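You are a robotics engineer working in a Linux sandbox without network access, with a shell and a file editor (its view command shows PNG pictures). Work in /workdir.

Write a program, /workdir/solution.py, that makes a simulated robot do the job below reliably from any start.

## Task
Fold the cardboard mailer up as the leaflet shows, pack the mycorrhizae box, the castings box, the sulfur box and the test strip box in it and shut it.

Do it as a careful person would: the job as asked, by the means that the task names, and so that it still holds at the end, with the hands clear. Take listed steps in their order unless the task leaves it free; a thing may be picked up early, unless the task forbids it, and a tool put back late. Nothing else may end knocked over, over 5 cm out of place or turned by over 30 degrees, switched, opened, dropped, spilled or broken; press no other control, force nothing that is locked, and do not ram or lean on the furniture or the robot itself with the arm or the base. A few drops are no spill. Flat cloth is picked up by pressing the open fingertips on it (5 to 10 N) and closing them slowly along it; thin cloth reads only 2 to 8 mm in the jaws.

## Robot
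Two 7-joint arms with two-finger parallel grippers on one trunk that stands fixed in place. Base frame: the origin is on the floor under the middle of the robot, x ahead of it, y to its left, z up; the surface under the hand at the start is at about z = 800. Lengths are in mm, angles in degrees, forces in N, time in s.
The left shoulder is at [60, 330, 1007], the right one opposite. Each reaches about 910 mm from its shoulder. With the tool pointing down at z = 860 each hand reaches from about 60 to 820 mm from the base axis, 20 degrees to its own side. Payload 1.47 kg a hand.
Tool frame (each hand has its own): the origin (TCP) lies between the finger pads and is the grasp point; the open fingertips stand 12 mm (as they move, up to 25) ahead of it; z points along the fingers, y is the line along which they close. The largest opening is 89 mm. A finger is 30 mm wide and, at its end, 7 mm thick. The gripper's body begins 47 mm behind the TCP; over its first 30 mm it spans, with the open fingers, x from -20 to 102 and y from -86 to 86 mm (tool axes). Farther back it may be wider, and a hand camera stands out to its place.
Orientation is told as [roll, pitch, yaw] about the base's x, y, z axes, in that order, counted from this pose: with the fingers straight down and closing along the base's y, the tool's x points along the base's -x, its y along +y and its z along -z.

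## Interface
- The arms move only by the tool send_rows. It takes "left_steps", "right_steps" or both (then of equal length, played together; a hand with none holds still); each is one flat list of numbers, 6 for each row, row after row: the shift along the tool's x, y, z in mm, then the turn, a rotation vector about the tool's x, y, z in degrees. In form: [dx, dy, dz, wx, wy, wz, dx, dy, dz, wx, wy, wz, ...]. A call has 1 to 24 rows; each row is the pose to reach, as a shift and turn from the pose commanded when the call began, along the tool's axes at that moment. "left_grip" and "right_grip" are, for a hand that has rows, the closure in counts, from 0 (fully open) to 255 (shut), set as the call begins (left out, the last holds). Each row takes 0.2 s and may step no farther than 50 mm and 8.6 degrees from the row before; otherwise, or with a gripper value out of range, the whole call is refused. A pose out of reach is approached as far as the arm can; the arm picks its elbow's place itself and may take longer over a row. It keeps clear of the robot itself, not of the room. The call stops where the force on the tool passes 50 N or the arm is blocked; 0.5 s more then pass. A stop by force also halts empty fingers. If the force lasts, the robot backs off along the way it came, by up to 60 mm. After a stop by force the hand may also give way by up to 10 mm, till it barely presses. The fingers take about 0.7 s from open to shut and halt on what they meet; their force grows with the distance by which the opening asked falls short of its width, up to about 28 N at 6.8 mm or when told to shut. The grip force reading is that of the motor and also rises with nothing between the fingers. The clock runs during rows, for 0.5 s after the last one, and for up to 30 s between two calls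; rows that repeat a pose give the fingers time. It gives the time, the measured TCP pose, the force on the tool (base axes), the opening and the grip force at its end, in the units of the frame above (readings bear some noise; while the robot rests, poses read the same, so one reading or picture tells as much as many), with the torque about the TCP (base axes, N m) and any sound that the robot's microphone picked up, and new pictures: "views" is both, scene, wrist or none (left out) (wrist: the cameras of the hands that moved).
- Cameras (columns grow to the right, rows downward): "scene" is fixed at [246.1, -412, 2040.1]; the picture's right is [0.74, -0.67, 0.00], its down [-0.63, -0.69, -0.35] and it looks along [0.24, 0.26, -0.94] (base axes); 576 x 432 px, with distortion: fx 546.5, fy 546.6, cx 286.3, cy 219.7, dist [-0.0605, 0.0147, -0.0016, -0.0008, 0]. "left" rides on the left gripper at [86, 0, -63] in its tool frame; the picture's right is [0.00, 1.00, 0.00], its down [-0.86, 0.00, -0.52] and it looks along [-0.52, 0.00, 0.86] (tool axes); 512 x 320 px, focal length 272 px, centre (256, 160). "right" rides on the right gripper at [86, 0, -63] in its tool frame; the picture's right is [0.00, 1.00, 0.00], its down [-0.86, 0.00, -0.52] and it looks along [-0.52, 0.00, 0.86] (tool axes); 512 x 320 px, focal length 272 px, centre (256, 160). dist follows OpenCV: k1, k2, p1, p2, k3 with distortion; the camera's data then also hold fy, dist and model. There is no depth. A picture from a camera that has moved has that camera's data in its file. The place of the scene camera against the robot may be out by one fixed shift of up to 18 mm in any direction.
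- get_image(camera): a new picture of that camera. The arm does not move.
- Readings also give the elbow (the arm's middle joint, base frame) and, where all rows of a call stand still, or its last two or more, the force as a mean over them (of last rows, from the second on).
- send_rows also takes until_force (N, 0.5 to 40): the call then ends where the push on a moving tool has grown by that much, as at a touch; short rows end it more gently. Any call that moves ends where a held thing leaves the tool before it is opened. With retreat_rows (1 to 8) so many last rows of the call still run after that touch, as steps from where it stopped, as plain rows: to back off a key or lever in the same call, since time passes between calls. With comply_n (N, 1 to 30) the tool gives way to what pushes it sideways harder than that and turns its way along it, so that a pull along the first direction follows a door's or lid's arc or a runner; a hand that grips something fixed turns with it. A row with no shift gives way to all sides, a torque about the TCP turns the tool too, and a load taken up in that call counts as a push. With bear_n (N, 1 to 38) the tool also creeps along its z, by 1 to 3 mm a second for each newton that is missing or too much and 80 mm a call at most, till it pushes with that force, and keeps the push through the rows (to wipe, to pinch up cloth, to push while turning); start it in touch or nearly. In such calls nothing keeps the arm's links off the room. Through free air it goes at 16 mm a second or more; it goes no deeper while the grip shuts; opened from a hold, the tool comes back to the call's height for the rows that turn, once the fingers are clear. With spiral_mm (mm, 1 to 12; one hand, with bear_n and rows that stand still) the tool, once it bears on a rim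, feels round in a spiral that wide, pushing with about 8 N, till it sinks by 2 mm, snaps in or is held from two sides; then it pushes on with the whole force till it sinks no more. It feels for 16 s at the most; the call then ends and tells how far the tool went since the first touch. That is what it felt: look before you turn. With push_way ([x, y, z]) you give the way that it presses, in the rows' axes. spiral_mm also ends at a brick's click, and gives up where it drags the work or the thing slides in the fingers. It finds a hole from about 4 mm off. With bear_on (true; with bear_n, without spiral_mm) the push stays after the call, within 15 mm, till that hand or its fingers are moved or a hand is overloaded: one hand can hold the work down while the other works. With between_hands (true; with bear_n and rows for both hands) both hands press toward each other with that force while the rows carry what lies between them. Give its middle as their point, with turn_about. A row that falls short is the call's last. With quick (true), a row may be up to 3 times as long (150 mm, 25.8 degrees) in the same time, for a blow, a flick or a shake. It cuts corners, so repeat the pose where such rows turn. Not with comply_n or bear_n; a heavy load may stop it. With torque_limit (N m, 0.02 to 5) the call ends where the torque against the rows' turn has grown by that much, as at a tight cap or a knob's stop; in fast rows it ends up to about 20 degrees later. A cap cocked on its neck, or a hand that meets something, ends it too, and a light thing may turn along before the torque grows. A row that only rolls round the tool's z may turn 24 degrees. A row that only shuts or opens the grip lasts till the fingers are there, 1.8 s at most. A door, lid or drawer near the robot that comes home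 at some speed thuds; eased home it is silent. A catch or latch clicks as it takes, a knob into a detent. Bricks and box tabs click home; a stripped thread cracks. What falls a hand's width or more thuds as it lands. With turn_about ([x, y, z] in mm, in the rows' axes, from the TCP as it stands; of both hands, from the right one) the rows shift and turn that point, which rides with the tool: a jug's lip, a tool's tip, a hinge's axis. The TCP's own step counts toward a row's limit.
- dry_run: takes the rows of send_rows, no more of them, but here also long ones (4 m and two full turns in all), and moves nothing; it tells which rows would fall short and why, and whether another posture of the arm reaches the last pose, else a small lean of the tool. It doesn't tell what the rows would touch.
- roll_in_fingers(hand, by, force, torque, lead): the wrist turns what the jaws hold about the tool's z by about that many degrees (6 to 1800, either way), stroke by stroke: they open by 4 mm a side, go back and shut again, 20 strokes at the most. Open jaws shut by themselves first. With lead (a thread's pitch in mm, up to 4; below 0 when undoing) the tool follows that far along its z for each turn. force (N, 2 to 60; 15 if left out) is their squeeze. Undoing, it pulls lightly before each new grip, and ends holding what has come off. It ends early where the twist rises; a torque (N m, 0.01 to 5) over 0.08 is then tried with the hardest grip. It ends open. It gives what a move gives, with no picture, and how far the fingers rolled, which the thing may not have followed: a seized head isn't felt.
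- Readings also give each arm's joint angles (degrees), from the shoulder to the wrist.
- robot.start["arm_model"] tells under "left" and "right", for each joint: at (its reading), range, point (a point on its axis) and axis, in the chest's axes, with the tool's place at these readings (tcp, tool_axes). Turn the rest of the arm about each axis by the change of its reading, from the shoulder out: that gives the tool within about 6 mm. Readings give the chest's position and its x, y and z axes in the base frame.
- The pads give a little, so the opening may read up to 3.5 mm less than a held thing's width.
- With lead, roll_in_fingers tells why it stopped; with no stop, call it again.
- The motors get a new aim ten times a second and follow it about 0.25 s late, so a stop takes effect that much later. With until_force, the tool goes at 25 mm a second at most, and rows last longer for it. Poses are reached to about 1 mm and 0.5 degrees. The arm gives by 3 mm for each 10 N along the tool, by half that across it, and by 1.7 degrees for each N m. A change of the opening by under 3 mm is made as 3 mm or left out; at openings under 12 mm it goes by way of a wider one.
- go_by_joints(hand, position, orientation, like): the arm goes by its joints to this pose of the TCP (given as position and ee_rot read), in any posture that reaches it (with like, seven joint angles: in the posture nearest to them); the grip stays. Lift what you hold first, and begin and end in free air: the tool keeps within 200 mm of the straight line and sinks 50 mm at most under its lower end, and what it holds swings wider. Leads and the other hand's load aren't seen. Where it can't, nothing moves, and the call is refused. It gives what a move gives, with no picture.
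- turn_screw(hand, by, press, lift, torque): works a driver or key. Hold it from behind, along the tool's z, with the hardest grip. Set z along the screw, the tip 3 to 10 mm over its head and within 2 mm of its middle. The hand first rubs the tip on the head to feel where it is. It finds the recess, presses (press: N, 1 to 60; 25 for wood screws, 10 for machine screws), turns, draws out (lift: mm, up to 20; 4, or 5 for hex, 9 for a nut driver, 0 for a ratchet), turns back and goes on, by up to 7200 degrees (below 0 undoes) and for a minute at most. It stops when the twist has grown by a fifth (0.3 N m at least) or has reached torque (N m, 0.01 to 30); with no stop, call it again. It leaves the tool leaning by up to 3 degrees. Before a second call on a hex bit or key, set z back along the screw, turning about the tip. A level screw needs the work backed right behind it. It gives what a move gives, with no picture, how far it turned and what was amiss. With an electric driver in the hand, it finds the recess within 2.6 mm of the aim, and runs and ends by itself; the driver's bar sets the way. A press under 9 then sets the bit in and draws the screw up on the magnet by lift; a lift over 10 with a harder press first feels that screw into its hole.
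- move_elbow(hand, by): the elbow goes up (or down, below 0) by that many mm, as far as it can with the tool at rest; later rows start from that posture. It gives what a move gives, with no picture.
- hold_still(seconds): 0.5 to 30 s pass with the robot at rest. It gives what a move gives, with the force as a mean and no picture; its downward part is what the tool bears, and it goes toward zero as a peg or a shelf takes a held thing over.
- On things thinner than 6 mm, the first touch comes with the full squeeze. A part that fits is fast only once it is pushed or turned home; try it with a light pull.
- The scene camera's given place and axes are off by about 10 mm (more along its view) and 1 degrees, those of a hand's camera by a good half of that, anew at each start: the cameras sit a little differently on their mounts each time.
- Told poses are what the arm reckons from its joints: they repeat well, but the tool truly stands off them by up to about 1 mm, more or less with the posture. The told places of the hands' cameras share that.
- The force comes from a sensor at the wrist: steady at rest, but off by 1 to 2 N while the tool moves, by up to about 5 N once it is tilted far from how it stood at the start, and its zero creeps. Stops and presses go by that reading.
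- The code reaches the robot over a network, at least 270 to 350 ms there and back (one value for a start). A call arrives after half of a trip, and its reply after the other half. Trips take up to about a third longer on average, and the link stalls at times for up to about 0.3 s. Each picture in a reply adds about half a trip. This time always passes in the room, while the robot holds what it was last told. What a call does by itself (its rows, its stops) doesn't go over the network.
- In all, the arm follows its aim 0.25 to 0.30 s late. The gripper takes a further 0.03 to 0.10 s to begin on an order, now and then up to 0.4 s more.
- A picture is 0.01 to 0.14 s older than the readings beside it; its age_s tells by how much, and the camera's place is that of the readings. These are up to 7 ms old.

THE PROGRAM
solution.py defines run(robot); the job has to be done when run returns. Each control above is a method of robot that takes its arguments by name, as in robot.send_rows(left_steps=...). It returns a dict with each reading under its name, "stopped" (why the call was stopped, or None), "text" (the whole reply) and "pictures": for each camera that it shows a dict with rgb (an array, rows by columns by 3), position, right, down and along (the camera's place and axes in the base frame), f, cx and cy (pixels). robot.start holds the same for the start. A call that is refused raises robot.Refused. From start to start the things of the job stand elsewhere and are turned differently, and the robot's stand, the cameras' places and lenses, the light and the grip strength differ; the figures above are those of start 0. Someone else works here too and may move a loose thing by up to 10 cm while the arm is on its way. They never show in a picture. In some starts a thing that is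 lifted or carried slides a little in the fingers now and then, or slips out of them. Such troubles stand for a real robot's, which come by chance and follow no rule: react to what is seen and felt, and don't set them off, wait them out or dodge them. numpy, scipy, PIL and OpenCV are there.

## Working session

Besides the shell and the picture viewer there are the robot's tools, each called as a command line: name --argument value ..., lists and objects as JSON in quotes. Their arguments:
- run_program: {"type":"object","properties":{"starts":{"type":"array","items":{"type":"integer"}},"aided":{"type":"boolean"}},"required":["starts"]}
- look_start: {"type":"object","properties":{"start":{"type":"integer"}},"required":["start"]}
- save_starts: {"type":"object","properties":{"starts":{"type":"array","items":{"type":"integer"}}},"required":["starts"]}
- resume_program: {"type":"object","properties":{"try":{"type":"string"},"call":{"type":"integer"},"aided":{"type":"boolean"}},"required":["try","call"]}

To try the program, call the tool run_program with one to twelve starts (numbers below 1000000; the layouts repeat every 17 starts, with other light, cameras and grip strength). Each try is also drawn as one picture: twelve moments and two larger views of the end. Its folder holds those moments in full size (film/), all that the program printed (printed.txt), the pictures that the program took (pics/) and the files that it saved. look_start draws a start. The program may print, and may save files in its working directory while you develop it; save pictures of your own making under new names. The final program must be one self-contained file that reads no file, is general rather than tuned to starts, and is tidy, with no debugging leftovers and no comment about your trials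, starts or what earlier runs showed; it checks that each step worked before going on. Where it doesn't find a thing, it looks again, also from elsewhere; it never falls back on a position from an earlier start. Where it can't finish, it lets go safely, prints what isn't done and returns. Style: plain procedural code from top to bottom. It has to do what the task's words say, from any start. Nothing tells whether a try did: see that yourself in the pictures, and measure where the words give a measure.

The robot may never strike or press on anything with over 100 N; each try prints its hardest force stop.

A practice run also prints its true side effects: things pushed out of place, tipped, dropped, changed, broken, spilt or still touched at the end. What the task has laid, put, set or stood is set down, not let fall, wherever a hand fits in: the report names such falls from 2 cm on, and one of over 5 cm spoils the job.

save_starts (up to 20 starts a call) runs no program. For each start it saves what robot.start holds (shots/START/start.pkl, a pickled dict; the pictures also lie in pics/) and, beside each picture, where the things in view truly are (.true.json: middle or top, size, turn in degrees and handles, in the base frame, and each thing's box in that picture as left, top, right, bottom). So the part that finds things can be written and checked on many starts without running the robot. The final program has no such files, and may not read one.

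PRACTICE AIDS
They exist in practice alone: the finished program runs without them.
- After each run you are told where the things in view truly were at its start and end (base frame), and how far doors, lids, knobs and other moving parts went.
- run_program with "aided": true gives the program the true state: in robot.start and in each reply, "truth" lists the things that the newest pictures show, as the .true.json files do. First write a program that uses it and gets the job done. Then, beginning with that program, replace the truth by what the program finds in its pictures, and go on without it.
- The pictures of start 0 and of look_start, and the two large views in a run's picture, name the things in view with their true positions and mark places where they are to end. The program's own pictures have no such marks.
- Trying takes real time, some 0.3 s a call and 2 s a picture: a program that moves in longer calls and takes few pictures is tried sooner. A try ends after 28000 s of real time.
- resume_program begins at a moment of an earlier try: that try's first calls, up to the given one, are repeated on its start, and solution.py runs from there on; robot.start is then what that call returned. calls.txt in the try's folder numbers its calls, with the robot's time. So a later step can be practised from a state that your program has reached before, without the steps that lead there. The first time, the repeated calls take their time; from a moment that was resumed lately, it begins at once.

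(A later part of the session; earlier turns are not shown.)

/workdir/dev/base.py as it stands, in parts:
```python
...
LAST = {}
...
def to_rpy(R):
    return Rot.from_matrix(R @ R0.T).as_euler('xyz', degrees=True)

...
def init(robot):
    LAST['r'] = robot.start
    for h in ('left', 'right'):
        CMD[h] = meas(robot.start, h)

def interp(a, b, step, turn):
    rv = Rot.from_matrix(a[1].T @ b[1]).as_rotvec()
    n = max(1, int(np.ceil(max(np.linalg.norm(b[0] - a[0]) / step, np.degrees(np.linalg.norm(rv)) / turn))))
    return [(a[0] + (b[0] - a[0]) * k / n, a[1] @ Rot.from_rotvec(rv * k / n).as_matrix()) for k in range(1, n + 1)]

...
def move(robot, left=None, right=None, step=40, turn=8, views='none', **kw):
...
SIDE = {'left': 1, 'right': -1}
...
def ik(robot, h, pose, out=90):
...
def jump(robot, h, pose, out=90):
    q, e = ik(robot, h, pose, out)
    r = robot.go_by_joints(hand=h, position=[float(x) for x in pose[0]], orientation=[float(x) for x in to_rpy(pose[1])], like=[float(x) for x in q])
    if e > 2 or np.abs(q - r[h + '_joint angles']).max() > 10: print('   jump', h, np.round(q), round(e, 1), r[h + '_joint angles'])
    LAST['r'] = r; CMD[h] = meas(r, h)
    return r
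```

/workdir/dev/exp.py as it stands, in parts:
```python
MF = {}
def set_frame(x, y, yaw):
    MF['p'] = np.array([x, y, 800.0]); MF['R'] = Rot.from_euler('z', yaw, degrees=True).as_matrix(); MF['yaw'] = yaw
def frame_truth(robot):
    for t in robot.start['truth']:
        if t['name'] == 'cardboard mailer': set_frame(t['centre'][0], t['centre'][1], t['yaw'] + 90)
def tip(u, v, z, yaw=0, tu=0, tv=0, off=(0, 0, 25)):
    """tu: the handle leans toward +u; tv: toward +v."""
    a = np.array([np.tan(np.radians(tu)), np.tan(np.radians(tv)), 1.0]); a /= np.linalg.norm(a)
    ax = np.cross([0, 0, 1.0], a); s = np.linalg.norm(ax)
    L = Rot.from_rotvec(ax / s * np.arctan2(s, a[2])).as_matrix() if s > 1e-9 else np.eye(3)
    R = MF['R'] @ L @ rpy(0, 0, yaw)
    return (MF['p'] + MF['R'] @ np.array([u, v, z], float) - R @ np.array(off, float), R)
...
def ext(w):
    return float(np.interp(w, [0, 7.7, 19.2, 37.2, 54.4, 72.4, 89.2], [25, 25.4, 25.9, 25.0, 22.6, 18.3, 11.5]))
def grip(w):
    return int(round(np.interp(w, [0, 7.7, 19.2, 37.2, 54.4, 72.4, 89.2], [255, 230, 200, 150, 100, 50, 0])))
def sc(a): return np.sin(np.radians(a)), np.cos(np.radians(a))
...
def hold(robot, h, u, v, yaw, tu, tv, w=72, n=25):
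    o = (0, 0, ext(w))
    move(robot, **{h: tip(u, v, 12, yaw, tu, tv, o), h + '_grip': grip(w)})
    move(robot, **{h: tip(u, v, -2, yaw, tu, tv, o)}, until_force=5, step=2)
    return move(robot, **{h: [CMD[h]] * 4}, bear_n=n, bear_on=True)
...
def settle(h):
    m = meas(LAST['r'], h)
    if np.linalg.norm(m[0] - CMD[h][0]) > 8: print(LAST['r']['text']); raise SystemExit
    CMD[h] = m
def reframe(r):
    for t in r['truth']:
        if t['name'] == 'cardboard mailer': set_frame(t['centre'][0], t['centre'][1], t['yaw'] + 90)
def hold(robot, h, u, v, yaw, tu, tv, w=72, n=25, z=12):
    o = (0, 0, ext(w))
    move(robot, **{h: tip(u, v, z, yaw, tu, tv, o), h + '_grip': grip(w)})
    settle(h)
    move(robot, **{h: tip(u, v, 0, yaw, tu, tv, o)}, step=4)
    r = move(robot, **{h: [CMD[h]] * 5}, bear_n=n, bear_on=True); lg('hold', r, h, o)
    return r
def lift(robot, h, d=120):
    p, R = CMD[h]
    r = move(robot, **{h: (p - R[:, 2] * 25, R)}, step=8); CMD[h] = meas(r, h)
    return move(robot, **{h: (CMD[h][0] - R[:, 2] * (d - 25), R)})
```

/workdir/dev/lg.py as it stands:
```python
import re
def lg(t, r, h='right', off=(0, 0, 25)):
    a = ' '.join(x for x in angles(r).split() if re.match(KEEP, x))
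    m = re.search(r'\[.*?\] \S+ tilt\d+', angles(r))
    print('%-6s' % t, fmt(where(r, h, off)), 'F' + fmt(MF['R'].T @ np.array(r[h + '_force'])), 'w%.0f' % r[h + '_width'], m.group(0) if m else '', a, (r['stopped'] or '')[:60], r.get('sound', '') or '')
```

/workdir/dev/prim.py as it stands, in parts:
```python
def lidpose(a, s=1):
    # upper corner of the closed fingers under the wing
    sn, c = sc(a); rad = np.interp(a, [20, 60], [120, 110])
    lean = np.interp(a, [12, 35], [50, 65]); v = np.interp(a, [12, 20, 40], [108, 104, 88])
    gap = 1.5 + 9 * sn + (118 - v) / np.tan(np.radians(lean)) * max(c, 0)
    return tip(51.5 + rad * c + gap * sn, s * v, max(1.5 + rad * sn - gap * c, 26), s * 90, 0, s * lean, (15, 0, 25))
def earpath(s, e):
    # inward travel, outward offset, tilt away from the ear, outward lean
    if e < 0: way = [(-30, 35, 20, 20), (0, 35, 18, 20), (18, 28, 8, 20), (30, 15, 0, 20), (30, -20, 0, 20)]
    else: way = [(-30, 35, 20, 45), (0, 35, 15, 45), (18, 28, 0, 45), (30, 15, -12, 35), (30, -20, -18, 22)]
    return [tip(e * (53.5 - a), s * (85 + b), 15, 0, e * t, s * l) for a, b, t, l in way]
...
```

```bash
cd /workdir; cat > dev/e1.py <<'EOF'
KEEP = '.*='
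HN = {1: 'left', -1: 'right'}
def trick(robot, h, edge, out, rad, pre, yaw, fs, top, w=45, lean2=30, da=4):
    oa = (0, fs * w / 2, ext(w)); d = out = np.array(out, float)
    def at(q, z, lean=6): return tip(q[0], q[1], z, yaw, lean * out[0], lean * out[1], oa)
    e = np.array(edge, float)
    move(robot, **{h: [at(e + 5 * out, 60), at(e + 5 * out, 8)], h + '_grip': grip(w)}); settle(h)
    r = move(robot, **{h: at(e + 5 * out, -1.0)}, step=3); lg('table', r, h, oa)
    def arc(a):
        s, c = sc(a); return at(e - d * rad + d * (rad - pre) * c, -1.0 + (rad - pre) * s, np.interp(a, [20, top], [6, lean2]))
    r = move(robot, **{h: arc(0)}, step=3)
    r = move(robot, **{h: [arc(a) for a in np.arange(da, 21, da)]})
    r = move(robot, **{h: [arc(a) for a in np.arange(20 + da, top + 1, da)]}); lg('arc', r, h, oa)
    s, c = sc(top * 0.4)
    r = move(robot, **{h: [arc(a) for a in np.arange(top, top * 0.6, -da)] + [at(e + 12 * out, rad * s, lean2)]}, step=8); lg('off', r, h, oa)
    return r

def drag(robot, x, y, yaw):
    H = ('left', 'right')
    def both(u, v, z): return {h: tip(u, SIDE[h] * v, z, SIDE[h] * 90) for h in H}
    for h in H: jump(robot, h, both(70, 175, 150)[h])
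    move(robot, **both(68, 160, 10), left_grip=255, right_grip=255)
    for h in H: settle(h)
    r = move(robot, **both(68, 160, -0.8), step=3)
    r = move(robot, **both(59.5, 154.5, -0.8), step=3)
    a = np.r_[MF['p'][:2], MF['yaw']]; b = np.array([x, y, yaw]); P = {h: [] for h in H}
    for k in np.linspace(0, 1, 16)[1:]:
        set_frame(*(a + (b - a) * np.array([k, min(1, 2 * k), min(1, 1.3 * k)])))
        for h in H: P[h].append(both(59.5, 154.5, -0.8)[h])
    r = move(robot, **P, step=8)
    r = move(robot, **{h: [both(66, 158, 2)[h], both(66, 175, 120)[h]] for h in H}, views='both'); lg('up', r); reframe(r)

def front(robot):
    o = (0, 0, ext(72))
    jump(robot, 'left', tip(-125, 220, 170, 90)); jump(robot, 'right', tip(78, -10, 150, -180, 15, 0, o))
    hold(robot, 'right', 78, -10, -180, 15, 0, n=25)
    trick(robot, 'left', (-104.8, 30), (-1, 0), 156, 7, 90, 1, 62, da=2, lean2=32)
    def push(a, rr=40, gap=8.5):
        s, c = sc(a)
        return tip(-52 - rr * c - gap * s, 30, 1.5 + rr * s - gap * c, 90, -np.interp(a, [30, 90, 140], [40, 40, 30]))
    r = move(robot, left=[tip(-115, 30, 16, 90, -35), push(30)], left_grip=255, step=8); lg('under', r, 'left')
    r = lift(robot, 'right', 80)
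    r = move(robot, right=tip(10, 0, 70, -180, 18, 0))
    r = hold(robot, 'right', 10, 0, -180, 18, 0, n=25, z=45)
    r = move(robot, left=[push(b) for b in range(30, 151, 10)]); lg('push', r, 'left')
    robot.hold_still(seconds=20)
    r = move(robot, left=[push(b) for b in range(140, 69, -10)] + [tip(-110, 30, 55, 90, -40), tip(-100, 180, 130, 90)], views='both'); lg('rel', r, 'left'); reframe(r)

def back(robot):
    o = (0, 0, ext(72)); out = MF['R'] @ np.array([0, 1., 0])
    lift(robot, 'right', 130)
    jump(robot, 'right', tip(-15, 0, 130, 0, -15, 0, o))
    r = hold(robot, 'right', -15, 0, 0, -15, 0, n=25, z=20)
    p = lidpose(10)
    r = move(robot, left=[tip(60, 200, 130, 90, 0, 50), (p[0] + 40 * out + [0, 0, 50], p[1]), (p[0] + 25 * out, p[1]), p], step=20); lg('under', r, 'left')
    r = move(robot, left=[lidpose(a) for a in range(15, 106, 5)]); lg('arc', r, 'left')
    r = move(robot, left=[lidpose(a) for a in range(100, 39, -10)]); lg('rel', r, 'left')
    lift(robot, 'right', 130)
    jump(robot, 'right', tip(0, -160, 130, -270, 0, -20, o))
    r = hold(robot, 'right', 0, -160, -270, 0, -20, n=25)
    r = move(robot, left=[lidpose(a) for a in range(45, 101, 5)]); lg('arc', r, 'left')
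    r = move(robot, left=[lidpose(a) for a in (105, 110, 115, 120, 125, 130, 135, 139)], views='both'); lg('arc', r, 'left')
    r = robot.hold_still(seconds=20)
    p = lidpose(55)
    r = move(robot, left=[lidpose(a) for a in range(135, 54, -10)] + [(p[0] + 70 * out + [0, 0, 30], p[1])], views='both'); lg('rel', r, 'left'); reframe(r)

def middle(robot, s):
    H = HN[-s]
    jump(robot, H, tip(-12, -s * 45, 170, 0, 0, -s * 20))
    return hold(robot, H, -12, -s * 45, 0, 0, -s * 20, w=0, z=20)

def ears(robot, s):
    W = HN[s]; up = np.array([0, 0, 90.])
    for e in (1, -1):
        P = earpath(s, e)
        if e > 0: jump(robot, W, tip(60, s * 200, 120, 0, 0, s * 30))
        r = move(robot, **{W: [(P[0][0] + up + MF['R'] @ [0, s * 40, 0], P[0][1]), (P[0][0] + MF['R'] @ [e * 10, s * 10, 15], P[0][1]), P[0]], W + '_grip': 255}, step=25); lg('ear0', r, W)
        for p in P[1:]:
            r = move(robot, **{W: p}, step=5, turn=5, views='both' if p is P[-1] else 'none'); lg('ear', r, W)
        robot.hold_still(seconds=5)
        r = move(robot, **{W: [P[3], P[2], (P[2][0] + up + MF['R'] @ [0, s * 40, 0], P[2][1])]}, step=15, views='both'); lg('rel', r, W)

def run(robot):
    init(robot); frame_truth(robot)
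    drag(robot, 515, 25, 0); front(robot); back(robot)
    lift(robot, 'right', 150)
    middle(robot, 1); ears(robot, 1)
EOF
cat > mk.sh <<'EOF'
#!/bin/sh
cd /workdir; cat dev/base.py dev/m9.py dev/exp.py dev/prim.py dev/lg.py "$@" > solution.py
EOF
chmod +x mk.sh; ./mk.sh dev/e1.py
```

```text
(no output)
```

run_program --starts '[9]' --aided true

```text
start 9: the program crashed; ended at 24 s after 9 calls; force stops 0; side effects: none; picture: runs/038_start9/film.png
truly, at the start (base frame, mm): cardboard mailer middle [599.0, 67.0, 801.0], turned -100.0 degrees; mycorrhizae box middle [522.0, 305.0, 810.0], turned -31.0 degrees; cardboard mailer inside top [603.0, 66.0, 803.0], turned -100.0 degrees; castings box middle [617.0, 309.0, 810.0], turned -9.0 degrees; sulfur box middle [499.0, -262.0, 810.0], turned 16.0 degrees; test strip box middle [615.0, -255.0, 810.0], turned 11.0 degrees; cardboard mailer right front ear middle [505.0, -26.0, 801.0], turned to -0.0 degrees (shut 90.0, open 0.0); cardboard mailer right inner wall middle [569.0, -105.0, 801.0], turned to -0.0 degrees (shut 90.0, open 0.0); cardboard mailer right wall top middle [574.0, -76.0, 801.0], turned to -0.0 degrees (shut 90.0, open 0.0); cardboard mailer right outer wall middle [579.0, -47.0, 801.0], turned to -0.0 degrees (shut 90.0, open 0.0); cardboard mailer front wall middle [522.0, 80.0, 801.0], turned to 0.0 degrees (shut 90.0, open 0.0); cardboard mailer right back ear middle [656.0, -52.0, 801.0], turned to 0.0 degrees (shut 90.0, open 0.0); cardboard mailer back wall middle [676.0, 53.0, 801.0], turned to -0.0 degrees (shut 90.0, open 0.0); cardboard mailer left front ear middle [542.0, 185.0, 801.0], turned to -0.0 degrees (shut 90.0, open 0.0); cardboard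 mailer right lid wing middle [735.0, -55.0, 801.0], turned to 0.0 degrees (shut 90.0, open 0.0); cardboard mailer lid middle [751.0, 40.0, 801.0], turned to -0.0 degrees (shut 90.0, open 0.0)
truly, at the end (base frame, mm): cardboard mailer middle [517.0, 30.0, 802.0], turned -89.0 degrees; mycorrhizae box middle [522.0, 305.0, 810.0], turned -31.0 degrees; cardboard mailer inside top [521.0, 30.0, 803.0], turned -89.0 degrees; castings box middle [617.0, 309.0, 810.0], turned -9.0 degrees; sulfur box middle [499.0, -262.0, 810.0], turned 16.0 degrees; test strip box middle [615.0, -255.0, 810.0], turned 11.0 degrees; cardboard mailer right inner wall middle [520.0, -144.0, 802.0], turned to 0.1 degrees (shut 90.0, open 0.0); cardboard mailer right wall top middle [520.0, -115.0, 802.0], turned to -0.0 degrees (shut 90.0, open 0.0); cardboard mailer right back ear middle [596.0, -76.0, 802.0], turned to 0.0 degrees (shut 90.0, open 0.0); cardboard mailer right outer wall middle [519.0, -85.0, 802.0], turned to 0.0 degrees (shut 90.0, open 0.0); cardboard mailer right lid wing middle [674.0, -64.0, 802.0], turned to 0.0 degrees (shut 90.0, open 0.0); cardboard mailer right front ear middle [442.0, -79.0, 802.0], turned to 0.0 degrees (shut 90.0, open 0.0); cardboard mailer left front ear middle [438.0, 135.0, 802.0], turned to 0.0 degrees (shut 90.0, open 0.0); cardboard mailer back wall middle [595.0, 31.0, 802.0], turned to -0.0 degrees (shut 90.0, open 0.0); cardboard mailer left inner wall middle [513.0, 203.0, 802.0], turned to 0.0 degrees (shut 90.0, open 0.0); cardboard mailer left wall top middle [514.0, 174.0, 802.0], turned to 0.0 degrees (shut 90.0, open 0.0)
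truly, parts that move: cardboard mailer right front ear turns from 90 (shut) to 0 (open) degrees: -0 at the start, -0 to -0 on the way, 0 at the end; cardboard mailer right inner wall turns from 90 (shut) to 0 (open) degrees: -0 at the start, -0 to 0.1 on the way, 0.1 at the end; cardboard mailer right wall top turns from 90 (shut) to 0 (open) degrees: -0 at the start, -0 to -0 on the way, -0 at the end; cardboard mailer right outer wall turns from 90 (shut) to 0 (open) degrees: -0 at the start, -0 to -0 on the way, 0 at the end; cardboard mailer front wall turns from 90 (shut) to 0 (open) degrees: 0 at the start, 0 to 0 on the way, 0 at the end; cardboard mailer right back ear turns from 90 (shut) to 0 (open) degrees: 0 at the start, 0 to 0 on the way, 0 at the end; cardboard mailer back wall turns from 90 (shut) to 0 (open) degrees: -0 at the start, -0 to -0 on the way, -0 at the end; cardboard mailer left front ear turns from 90 (shut) to 0 (open) degrees: -0 at the start, -0 to -0 on the way, 0 at the end
up     (66.5,-175.1,120.0) F(0.0,0.4,0.0) w0 [517, 30, 802] 1 tilt0   
Traceback (most recent call last):
  File "solution.py", line 269, in run
    drag(robot, 515, 25, 0); front(robot); back(robot)
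                             ~~~~~^^^^^^^
  File "solution.py", line 219, in front
    jump(robot, 'left', tip(-125, 220, 170, 90)); jump(robot, 'right', tip(78, -10, 150, -180, 15, 0, o))
                                                  ~~~~^^^^^^^^^^^^^^^^^^^^^^^^^^^^^^^^^^^^^^^^^^^^^^^^^^^
  File "solution.py", line 86, in jump
    r = robot.go_by_joints(hand=h, position=[float(x) for x in pose[0]], orientation=[float(x) for x in to_rpy(pose[1])], like=[float(x) for x in q])
Refused: it found no way there; nothing moved
```

```bash
cd /workdir; cat runs/038_start9/calls.txt | cut -c1-300; cat dev/m9.py | cut -c1-1500; head -c 2500 runs/036_start9/calls.txt
```

```text
1 2.9 s go_by_joints
2 6.1 s go_by_joints
3 8.5 s send_rows
4 10.4 s send_rows
5 12.0 s send_rows
6 17.5 s send_rows
7 19.9 s send_rows
8 23.6 s go_by_joints
MODEL = {'left': {'at': [63.6, -34.5, -24.66, 118.48, -13.76, 93.37, -137.86], 'range': [[-175.0, 175.0], [-116.0, 118.0], [-175.0, 175.0], [-3.0, 181.0], [-175.0, 175.0], [-95.0, 178.0], [-175.0, 175.0]], 'point': [[60.0, 330.0, 0.0], [60.0, 330.0, 0.0], [-13.8, 478.7, 241.5], [23.3, 453.2, 268.5], [286.2, 240.8, 364.0], [286.2, 240.8, 364.0], [342.7, 190.0, 267.1]], 'axis': [[0.0, 0.0, -1.0], [0.8957, 0.4446, 0.0], [0.2518, -0.5073, -0.8241], [0.6611, 0.7121, -0.2364], [-0.7413, 0.6685, -0.0594], [0.6696, 0.7427, 0.0011], [-0.0011, -0.0004, 1.0]], 'slides': [False, False, False, False, False, False, False], 'tcp': [342.9, 190.0, 117.3], 'tool_axes': [[-1.0, -0.0018, -0.0011], [-0.0018, 1.0, 0.0004], [0.0011, 0.0004, -1.0]]}, 'right': {'at': [45.85, -8.82, -16.71, 114.41, -2.65, 74.06, -149.93], 'range': [[-175.0, 175.0], [-116.0, 118.0], [-175.0, 175.0], [-3.0, 181.0], [-175.0, 175.0], [-95.0, 178.0], [-175.0, 175.0]], 'point': [[60.0, -330.0,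 0.0], [60.0, -330.0, 0.0], [28.7, -362.2, 289.5], [74.1, -337.1, 297.2], [379.4, -164.6, 277.6], [379.4, -164.6, 277.6], [445.2, -126.6, 180.6]], 'axis': [[0.0, 0.0, 1.0], [-0.7175, 0.6965, 0.0], [-0.1068, -0.1101, 0.9882], [-0.4893, 0.871, 0.0441], [0.8323, 0.4815, -0.2747], [-0.5008, 0.8656, -0.0003], [0.0, -0.0003, -1.0]], 'slides': [False, False, False, False, False, False, False], 'tcp': [445.2, -126.6, 30.8], 'tool_axes': [[-1.0, 0.0003, 0.0], [0.0003, 1.0, -0.0003], [0.0, -0.0003, -1.0]]}}
1 2.9 s go_by_joints
2 6.1 s go_by_joints
3 7.9 s send_rows
4 9.6 s send_rows
5 11.2 s send_rows
6 16.6 s send_rows
7 19.1 s send_rows
8 22.6 s go_by_joints
9 26.4 s go_by_joints
10 28.1 s send_rows
11 29.5 s send_rows
12 31.4 s send_rows
13 33.9 s send_rows
14 35.6 s send_rows
15 37.2 s send_rows
16 40.0 s send_rows
17 45.1 s send_rows
18 50.2 s send_rows
19 53.5 s send_rows
20 55.1 s send_rows
21 56.4 s send_rows
22 57.9 s send_rows
23 59.0 s send_rows
24 62.9 s send_rows
25 64.8 s send_rows
26 68.2 s send_rows
27 89.0 s hold_still
28 93.9 s send_rows
29 95.9 s send_rows
30 97.3 s send_rows
31 101.8 s go_by_joints
32 103.4 s send_rows
33 105.3 s send_rows
34 107.1 s send_rows
35 112.9 s send_rows
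36 117.6 s send_rows
37 119.8 s send_rows
38 121.3 s send_rows
39 122.8 s send_rows
40 128.2 s go_by_joints
41 129.8 s send_rows
42 131.9 s send_rows
43 133.7 s send_rows
44 135.7 s send_rows
45 137.7 s send_rows
46 140.4 s send_rows
47 161.6 s hold_still
48 165.4 s send_rows
49 167.2 s send_rows
50 168.8 s send_rows
51 174.8 s go_by_joints
52 176.4 s send_rows
53 178.4 s send_rows
54 180.2 s send_rows
55 183.8 s send_rows
56 185.1 s send_rows
57 186.5 s send_rows
58 187.8 s send_rows
59 189.2 s send_rows
60 190.4 s send_rows
61 191.6 s send_rows
62 192.9 s send_rows
63 194.2 s send_rows
64 195.5 s send_rows
65 196.8 s send_rows
66 202.6 s hold_still
67 206.2 s send_rows
68 209.5 s send_rows
69 210.8 s send_rows
70 212.0 s send_rows
71 213.2 s send_rows
72 214.5 s send_rows
73 215.7 s send_rows
74 216.9 s send_rows
75 218.1 s send_rows
76 219.4 s send_rows
77 220.6 s send_rows
78 221.8 s send_rows
79 227.7 s hold_still
80 231.1 s send_rows
81 234.0 s go_by_joints
82 235.8 s send_rows
83 237.2 s send_rows
84 239.1 s send_rows
85 242.4 s send_rows
86 243.6 s send_rows
87 245.2 s send_rows
88 246.6 s send_rows
89 248.2 s send_rows
90 252.1 s hold_still
91 254.3 s send_rows
92 256.3 s send_rows
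93 257.8 s send_rows
94 261.7 s go_by_joints
95 264.7 s send_rows
96 267.1 s send_rows
97 269.0 s send_rows
98 270.8 s send_rows
99 273.6 s send_rows
100 277.8 s send_rows
101 283.6 s hold_still
102 287.8 s send_rows
103 291.0 s send_rows
104 294.8 s send_rows
105 300.7 s hold_still
106 304.2 s send_rows
107 307.8 s go_by_joints
108 309.6 s send_rows
109 311.3 s send_rows
110 313.6 s send_rows
```

```bash
cd /workdir; cat > dev/t1.py <<'EOF'
def run(robot):
    init(robot); set_frame(517, 30, 1)
    o = (0, 0, ext(72))
    print(robot.start['right_joint angles'], robot.start['left_joint angles'], robot.start['right_position'], robot.start['right_ee_rot'])
    for z, yaw, tu in ((150, -180, 15), (150, -178, 15), (200, -180, 15), (150, -180, 0)):
        p = tip(78, -10, z, yaw, tu, 0, o)
        print(ik(robot, 'right', p), p[0], to_rpy(p[1]))
        try:
            jump(robot, 'right', p); print('ok', LAST['r']['right_joint angles']); break
        except robot.Refused as e: print('refused', e)
EOF
./mk.sh dev/t1.py
```

```text
(no output)
```

resume_program --try "038_start9" --call 8 --aided true

```text
start 9: the program ran to its end; ended at 28 s after 4 calls; force stops 0; side effects: none; picture: runs/039_start9/film.png
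truly, at the start (base frame, mm): cardboard mailer middle [599.0, 67.0, 801.0], turned -100.0 degrees; mycorrhizae box middle [522.0, 305.0, 810.0], turned -31.0 degrees; cardboard mailer inside top [603.0, 66.0, 803.0], turned -100.0 degrees; castings box middle [617.0, 309.0, 810.0], turned -9.0 degrees; sulfur box middle [499.0, -262.0, 810.0], turned 16.0 degrees; test strip box middle [615.0, -255.0, 810.0], turned 11.0 degrees; cardboard mailer right front ear middle [505.0, -26.0, 801.0], turned to -0.0 degrees (shut 90.0, open 0.0); cardboard mailer right inner wall middle [569.0, -105.0, 801.0], turned to -0.0 degrees (shut 90.0, open 0.0); cardboard mailer right wall top middle [574.0, -76.0, 801.0], turned to -0.0 degrees (shut 90.0, open 0.0); cardboard mailer right outer wall middle [579.0, -47.0, 801.0], turned to -0.0 degrees (shut 90.0, open 0.0); cardboard mailer front wall middle [522.0, 80.0, 801.0], turned to 0.0 degrees (shut 90.0, open 0.0); cardboard mailer right back ear middle [656.0, -52.0, 801.0], turned to 0.0 degrees (shut 90.0, open 0.0); cardboard mailer back wall middle [676.0, 53.0, 801.0], turned to -0.0 degrees (shut 90.0, open 0.0); cardboard mailer left front ear middle [542.0, 185.0, 801.0], turned to -0.0 degrees (shut 90.0, open 0.0); cardboard mailer right lid wing middle [735.0, -55.0, 801.0], turned to 0.0 degrees (shut 90.0, open 0.0); cardboard mailer lid middle [751.0, 40.0, 801.0], turned to -0.0 degrees (shut 90.0, open 0.0)
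truly, at the end (base frame, mm): cardboard mailer middle [517.0, 30.0, 802.0], turned -89.0 degrees; mycorrhizae box middle [522.0, 305.0, 810.0], turned -31.0 degrees; cardboard mailer inside top [521.0, 30.0, 803.0], turned -89.0 degrees; castings box middle [617.0, 309.0, 810.0], turned -9.0 degrees; sulfur box middle [499.0, -262.0, 810.0], turned 16.0 degrees; test strip box middle [615.0, -255.0, 810.0], turned 11.0 degrees; cardboard mailer back wall middle [595.0, 31.0, 802.0], turned to -0.0 degrees (shut 90.0, open 0.0); cardboard mailer lid middle [671.0, 33.0, 802.0], turned to 0.0 degrees (shut 90.0, open 0.0); cardboard mailer right back ear middle [596.0, -76.0, 802.0], turned to 0.0 degrees (shut 90.0, open 0.0); cardboard mailer right lid wing middle [674.0, -64.0, 802.0], turned to 0.0 degrees (shut 90.0, open 0.0); cardboard mailer left back ear middle [591.0, 138.0, 802.0], turned to 0.0 degrees (shut 90.0, open 0.0); cardboard mailer left lid wing middle [670.0, 129.0, 802.0], turned to 0.0 degrees (shut 90.0, open 0.0); cardboard mailer right outer wall middle [519.0, -85.0, 802.0], turned to 0.0 degrees (shut 90.0, open 0.0); cardboard mailer left outer wall middle [515.0, 145.0, 802.0], turned to -0.0 degrees (shut 90.0, open 0.0); cardboard mailer tuck flap middle [744.0, 34.0, 802.0], turned to 0.0 degrees (shut 90.0, open 0.0); cardboard mailer front wall middle [439.0, 28.0, 802.0], turned to -0.0 degrees (shut 90.0, open 0.0)
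truly, parts that move: cardboard mailer right front ear turns from 90 (shut) to 0 (open) degrees: -0 at the start, -0 to -0 on the way, 0 at the end; cardboard mailer right inner wall turns from 90 (shut) to 0 (open) degrees: -0 at the start, -0 to 0.1 on the way, 0.1 at the end; cardboard mailer right wall top turns from 90 (shut) to 0 (open) degrees: -0 at the start, -0 to -0 on the way, -0 at the end; cardboard mailer right outer wall turns from 90 (shut) to 0 (open) degrees: -0 at the start, -0 to -0 on the way, 0 at the end; cardboard mailer front wall turns from 90 (shut) to 0 (open) degrees: 0 at the start, 0 to 0 on the way, -0 at the end; cardboard mailer right back ear turns from 90 (shut) to 0 (open) degrees: 0 at the start, 0 to 0 on the way, 0 at the end; cardboard mailer back wall turns from 90 (shut) to 0 (open) degrees: -0 at the start, -0 to -0 on the way, -0 at the end; cardboard mailer left front ear turns from 90 (shut) to 0 (open) degrees: -0 at the start, -0 to -0 on the way, 0 at the end
[-34.5, 33.1, 66.9, 97.8, -31.9, 71.1, -49.8] [46.6, -30.5, -27.3, 137.4, -14.5, 70.9, -61.3] [581.4, -150.3, 944.9] [-0.2, 0.1, -90.1]
(array([ 27.97511926,  60.75810899,   9.55421949,  22.97869267,
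        -0.33510327, 107.56510659,  32.53654791]), np.float64(7.849732021832869)) [599.92303927  21.44590375 967.7687422 ] [   0.  -15. -179.]
refused it found no way there; nothing moved
(array([ 27.95782864,  60.75841269,   9.6357327 ,  22.98268232,
        -0.40347104, 107.56358864,  30.55208898]), np.float64(7.8490276489031015)) [599.92303927  21.44590375 967.7687422 ] [  -0.53577395  -14.99064796 -176.929508  ]
refused it found no way there; nothing moved
(array([ 27.67178123,  56.50677716,  10.19910087,  22.93974996,
        -0.36656072, 109.30803613,  33.17991967]), np.float64(19.202490907524723)) [ 599.92303927   21.44590375 1017.7687422 ] [   0.  -15. -179.]
refused it found no way there; nothing moved
(array([ -1.11395532,  51.87951317,  65.57406615,  64.58300151,
       -45.77391473,  88.3445313 ,  53.2508539 ]), np.float64(0.0010049141429122042)) [595.16264429  21.36281075 968.39555556] [   0.    0. -179.]
ok [-0.1, 49.8, 61.8, 65.1, -42.3, 86.7, 52.1]
```

```bash
cd /workdir; python3 - <<'EOF'
import re
s=open('dev/e1.py').read()
a=s.index('def front'); b=s.index('def back')
s=s[:a]+'''def front(robot, s):
    o = (0, 0, ext(72)); W, H = HN[s], HN[-s]
    jump(robot, W, tip(-125, s * 220, 170, s * 90)); jump(robot, H, tip(78, -s * 10, 110, -s * 180, 12, 0, o))
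    hold(robot, H, 78, -s * 10, -s * 180, 12, 0, n=25)
    trick(robot, W, (-104.8, s * 30), (-1, 0), 156, 7, s * 90, s, 62, da=2, lean2=32)
    def push(a, rr=40, gap=8.5):
        sn, c = sc(a)
        return tip(-52 - rr * c - gap * sn, s * 30, 1.5 + rr * sn - gap * c, s * 90, -np.interp(a, [30, 90, 140], [40, 40, 30]))
    r = move(robot, **{W: [tip(-115, s * 30, 16, s * 90, -35), push(30)], W + '_grip': 255}, step=8); lg('under', r, W)
    r = lift(robot, H, 80)
    r = move(robot, **{H: tip(10, 0, 70, -s * 180, 18, 0)})
    r = hold(robot, H, 10, 0, -s * 180, 18, 0, n=25, z=45)
    r = move(robot, **{W: [push(b) for b in range(30, 151, 10)]}); lg('push', r, W)
    robot.hold_still(seconds=20)
    r = move(robot, **{W: [push(b) for b in range(140, 69, -10)] + [tip(-110, s * 30, 55, s * 90, -40), tip(-100, s * 180, 130, s * 90)]}, views='both'); lg('rel', r, W); reframe(r)
    lift(robot, H, 130)
    jump(robot, H, tip(0, -s * 230, 170, -s * 90))

'''+s[b:]
s=s.replace("    lift(robot, 'right', 130)\n    jump(robot, 'right', tip(-15, 0, 130","    jump(robot, 'right', tip(-15, 0, 130").replace('front(robot);','front(robot, -1);')
open('dev/e1.py','w').write(s)
EOF
./mk.sh dev/e1.py
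```

```text
(no output)
```

run_program --starts '[9]' --aided true

```text
start 9: the program ran to its end; ended at 228 s after 69 calls; force stops 0; side effects: kit box is still touched; picture: runs/040_start9/film.png
truly, at the start (base frame, mm): cardboard mailer middle [599.0, 67.0, 801.0], turned -100.0 degrees; mycorrhizae box middle [522.0, 305.0, 810.0], turned -31.0 degrees; cardboard mailer inside top [603.0, 66.0, 803.0], turned -100.0 degrees; castings box middle [617.0, 309.0, 810.0], turned -9.0 degrees; sulfur box middle [499.0, -262.0, 810.0], turned 16.0 degrees; test strip box middle [615.0, -255.0, 810.0], turned 11.0 degrees; cardboard mailer right front ear middle [505.0, -26.0, 801.0], turned to -0.0 degrees (shut 90.0, open 0.0); cardboard mailer right inner wall middle [569.0, -105.0, 801.0], turned to -0.0 degrees (shut 90.0, open 0.0); cardboard mailer right wall top middle [574.0, -76.0, 801.0], turned to -0.0 degrees (shut 90.0, open 0.0); cardboard mailer right outer wall middle [579.0, -47.0, 801.0], turned to -0.0 degrees (shut 90.0, open 0.0); cardboard mailer front wall middle [522.0, 80.0, 801.0], turned to 0.0 degrees (shut 90.0, open 0.0); cardboard mailer right back ear middle [656.0, -52.0, 801.0], turned to 0.0 degrees (shut 90.0, open 0.0); cardboard mailer back wall middle [676.0, 53.0, 801.0], turned to -0.0 degrees (shut 90.0, open 0.0); cardboard mailer left front ear middle [542.0, 185.0, 801.0], turned to -0.0 degrees (shut 90.0, open 0.0); cardboard mailer right lid wing middle [735.0, -55.0, 801.0], turned to 0.0 degrees (shut 90.0, open 0.0); cardboard mailer lid middle [751.0, 40.0, 801.0], turned to -0.0 degrees (shut 90.0, open 0.0)
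truly, at the end (base frame, mm): cardboard mailer middle [519.0, 30.0, 801.0], turned -89.0 degrees; mycorrhizae box middle [522.0, 305.0, 810.0], turned -31.0 degrees; cardboard mailer inside top [523.0, 30.0, 803.0], turned -89.0 degrees; castings box middle [617.0, 309.0, 810.0], turned -9.0 degrees; test strip box middle [615.0, -255.0, 810.0], turned 11.0 degrees; cardboard mailer right outer wall middle [522.0, -85.0, 802.0], turned to 0.0 degrees (shut 90.0, open 0.0); cardboard mailer front wall middle [461.0, 29.0, 827.0], turned to 75.0 degrees (shut 90.0, open 0.0); cardboard mailer right front ear middle [463.0, -78.0, 826.0], turned to -1.3 degrees (shut 90.0, open 0.0); cardboard mailer back wall middle [587.0, 32.0, 823.0], turned to 53.7 degrees (shut 90.0, open 0.0); cardboard mailer right back ear middle [589.0, -76.0, 821.0], turned to -1.3 degrees (shut 90.0, open 0.0); cardboard mailer right wall top middle [523.0, -115.0, 802.0], turned to -0.3 degrees (shut 90.0, open 0.0); cardboard mailer left front ear middle [481.0, 115.0, 832.0], turned to 87.7 degrees (shut 90.0, open 0.0); cardboard mailer right inner wall middle [523.0, -144.0, 802.0], turned to 0.3 degrees (shut 90.0, open 0.0); cardboard mailer left inner wall middle [515.0, 204.0, 802.0], turned to 0.1 degrees (shut 90.0, open 0.0); cardboard mailer left wall top middle [516.0, 175.0, 802.0], turned to 0.1 degrees (shut 90.0, open 0.0); cardboard mailer left outer wall middle [517.0, 145.0, 802.0], turned to 0.0 degrees (shut 90.0, open 0.0)
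truly, parts that move: cardboard mailer right front ear turns from 90 (shut) to 0 (open) degrees: -0 at the start, -2.3 to -0 on the way, -1.3 at the end; cardboard mailer right inner wall turns from 90 (shut) to 0 (open) degrees: -0 at the start, -0 to 2 on the way, 0.3 at the end; cardboard mailer right wall top turns from 90 (shut) to 0 (open) degrees: -0 at the start, -0.4 to 2.5 on the way, -0.3 at the end; cardboard mailer right outer wall turns from 90 (shut) to 0 (open) degrees: -0 at the start, -0 to 2.7 on the way, 0 at the end; cardboard mailer front wall turns from 90 (shut) to 0 (open) degrees: 0 at the start, 0 to 135.5 on the way, 75 at the end; cardboard mailer right back ear turns from 90 (shut) to 0 (open) degrees: 0 at the start, -1.3 to 0.1 on the way, -1.3 at the end; cardboard mailer back wall turns from 90 (shut) to 0 (open) degrees: -0 at the start, -0 to 104.1 on the way, 53.7 at the end; cardboard mailer left front ear turns from 90 (shut) to 0 (open) degrees: -0 at the start, -2.4 to 149.6 on the way, 87.7 at the end
-0.3,0.3) w0 [518, 28, 801] 1 tilt0 B=23.8 F=80.6 lfe=-1.3 low=0.7 rfe=-1.3  
hold   (-13.6,1.4,4.8) F(-8.5,-7.7,23.0) w74 [518, 28, 801] 1 tilt0 B=23.8 F=80.6 lfe=-1.3 low=0.7 rfe=-1.3  
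under  (171.6,117.3,15.2) F(-0.1,0.2,-0.1) w71 [518, 28, 801] 1 tilt0 B=23.8 F=80.6 lfe=-1.3 low=0.7 rfe=-1.3  
arc    (32.9,94.6,97.8) F(1.8,0.8,0.7) w71 [519, 28, 801] 1 tilt0 B=104.1 F=80.6 LID=4.1 lfe=-1.3 llw=46.5 low=0.7 rfe=-1.3  
rel    (151.0,93.3,48.9) F(-0.4,0.2,0.0) w71 [519, 29, 801] 1 tilt0 B=49.6 F=80.6 LID=1 lfe=-1.3 llw=20.7 low=0.7 rfe=-1.3  
hold   (1.7,-159.1,6.1) F(-6.5,-4.6,24.9) w74 [519, 29, 802] 1 tilt0 B=49.6 LID=1 llw=20.7 rfe=-1.3  
arc    (42.7,94.0,99.3) F(1.7,0.6,0.0) w71 [519, 28, 816] 1 tilt7 llw=41.3 low=0.6 rbe=-0.6 rfe=-1.3 riw=2 row=2.4 rwt=2.5  
arc    (-27.3,94.4,66.8) F(1.0,0.8,1.8) w71 [518, 29, 802] 1 tilt0 lfe=-1.3 llw=38.5 rbe=-1.3 rfe=-1.3  
rel    (128.9,163.9,99.3) F(-0.1,0.0,-0.1) w71 [519, 29, 802] 1 tilt0 llw=19.4 rbe=-1.3 rfe=-1.3  
hold   (-10.1,-44.6,2.3) F(-7.9,-9.5,23.2) w0 [519, 29, 801] 1 tilt0 B=51.6 F=80.5 llw=19.4 rbe=-1.3 rfe=-1.3  
ear0   (83.7,121.2,16.3) F(0.3,-0.2,-0.3) w0 [519, 29, 801] 1 tilt0 B=51.9 F=80.5 lbe=3.9 llw=19.4 rbe=-1.3 rfe=-1.3  
ear    (53.6,120.4,15.9) F(0.5,1.0,-0.1) w0 [519, 29, 801] 1 tilt0 B=61.7 F=80.5 lbe=34.8 llw=19.4 rbe=-1.3 rfe=-1.3  
ear    (36.0,114.0,16.3) F(0.1,0.8,-0.3) w0 [519, 29, 801] 1 tilt0 B=60.4 F=80.5 lbe=56.7 llw=19.4 rbe=-1.3 rfe=-1.3  
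ear    (23.7,101.3,15.8) F(0.1,1.1,0.0) w0 [519, 29, 801] 1 tilt0 B=57.9 F=80.5 lbe=79.6 lfe=-1.3 rbe=-1.3 rfe=-1.3  
ear    (23.5,65.5,16.2) F(-0.7,0.6,0.0) w0 [519, 29, 801] 1 tilt0 B=54.1 F=80.5 lbe=137.9 lfe=-1.3 rbe=-1.3 rfe=-1.3  
rel    (35.6,153.8,106.0) F(-0.2,-0.2,-0.2) w0 [519, 30, 801] 1 tilt0 B=53.7 F=80.5 lbe=80.3 llw=19.4 rbe=-1.3 rfe=-1.3  
ear0   (-82.7,120.2,15.6) F(0.1,0.2,0.0) w0 [519, 30, 801] 1 tilt0 B=53.7 F=80.5 lfe=-1.3 rbe=-1.3 rfe=-1.3  
ear    (-53.3,119.9,16.1) F(-1.1,0.1,0.1) w0 [519, 30, 801] 1 tilt0 B=53.7 F=86 lfe=27.5 rbe=-1.3 rfe=-1.3  
ear    (-35.4,113.7,16.2) F(-0.7,0.6,-0.3) w0 [519, 30, 801] 1 tilt0 B=53.7 F=87.2 lbe=80.3 lfe=56.7 rbe=-1.3 rfe=-1.3  
ear    (-23.4,100.6,15.8) F(-0.6,1.1,0.0) w0 [519, 30, 801] 1 tilt0 B=53.7 F=86.2 lbe=80.3 lfe=83.9 rbe=-1.3 rfe=-1.3  
ear    (-23.1,65.3,16.1) F(0.6,0.8,0.2) w0 [519, 30, 801] 1 tilt0 B=53.7 F=76.6 lbe=80.3 lfe=149.6 rbe=-1.3 rfe=-1.3  
rel    (-35.8,153.8,106.0) F(0.1,-0.0,-0.2) w0 [519, 30, 801] 1 tilt0 B=53.7 F=75 lfe=87.7 rbe=-1.3 rfe=-1.3
```

```bash
cd /workdir; for d in runs/0*; do echo -n "$d: "; for k in F B lfe rfe lbe rbe row; do echo -n "$k "; grep -oh " $k=[0-9.]*" $d/printed.txt 2>/dev/null | cut -d= -f2 | sort -n | tail -1 | tr '\n' ' '; done; echo; done; grep -E "push|rel|wait|arc" runs/036_start9/printed.txt | cut -c1-200 | head -20
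```

```text
runs/002_start0: F B lfe rfe lbe rbe row 
runs/003_start0: F B lfe rfe lbe rbe row 
runs/004_start13: F B lfe rfe lbe rbe row 
runs/005_start13: F B lfe rfe lbe rbe row 
runs/006_start13: F B lfe rfe lbe rbe row 
runs/007_start13: F B lfe rfe lbe rbe row 
runs/008_start13: F 1 B lfe rfe lbe rbe row 
runs/009_start13: F 1 B lfe rfe lbe rbe row 
runs/010_start13: F B lfe rfe lbe rbe row 
runs/011_start13: F B lfe rfe lbe rbe row 
runs/012_start13: F B lfe rfe lbe rbe row 
runs/013_start13: F 17 B 8 lfe rfe lbe rbe row 1 
runs/014_start13: F 0 B lfe rfe lbe rbe row 
runs/015_start13: F 13 B lfe rfe lbe rbe row 
runs/016_start13: F 122 B lfe rfe lbe rbe row 
runs/017_start13: F 148 B 0 lfe  rfe  lbe rbe row 
runs/018_start1: F B lfe rfe lbe rbe row 
runs/019_start13: F B 0 lfe rfe lbe rbe row 
runs/020_start13: F 7.3 B lfe rfe lbe rbe row 
runs/021_start1: F B lfe rfe lbe rbe row 
runs/022_start1: F B lfe rfe lbe rbe row 
runs/023_start1: F 0.8 B lfe rfe lbe rbe row 
runs/024_start9: F B lfe rfe lbe rbe row 
runs/025_start9: F B lfe rfe lbe 1.3 rbe row 
runs/026_start9: F 136.5 B 40.3 lfe  rfe  lbe rbe row 2.5 
runs/027_start9: F 135.4 B 105.6 lfe  rfe 153.8 lbe rbe 158.7 row 95.4 
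runs/028_start9: F 153.5 B 23.9 lfe  rfe  lbe rbe row 
runs/029_start9: F 134.7 B 59.8 lfe  rfe 172 lbe rbe row 2.3 
runs/030_start9: F 135 B 103.7 lfe  rfe  lbe  rbe  row 2.2 
runs/031_start9: F 92 B 90.5 lfe  rfe 143.2 lbe  rbe 141 row 
runs/032_start9: F 76 B 73 lfe  rfe 106.9 lbe  rbe 102.4 row 94.2 
runs/033_start9: F 75.9 B 71.5 lfe rfe 119.4 lbe rbe 109.5 row 96.6 
runs/034_start9: F 75.9 B 71.1 lfe rfe 117.6 lbe rbe 108.9 row 96.4 
runs/035_start9: F 75.9 B 72 lfe rfe 117 lbe rbe 108.8 row 96.3 
runs/036_start9: F 77.4 B 79.5 lfe 143.5 rfe lbe 99 rbe row 48.6 
runs/037_start9: F 89.7 B 58.7 lfe 91.3 rfe 110.2 lbe 59 rbe 92.4 row 91.3 
runs/038_start9: F B lfe rfe lbe rbe row 
runs/039_start9: F B lfe rfe lbe rbe row 
runs/040_start9: F 135.5 B 104.1 lfe 149.6 rfe  lbe 137.9 rbe  row 2.6 
rel    (-37.0,142.8,94.8) F(-0.1,0.2,-0.3) w0 [521, 28, 801] 1 tilt0 B=71.1 F=76 lfe=83.5 row=47.4  
rel    (38.3,145.4,95.5) F(-0.1,-0.1,-0.2) w0 [523, 27, 801] 0 tilt0 B=74.9 F=76 lbe=59.1 lfe=83.4 llw=26.6 row=47  
```

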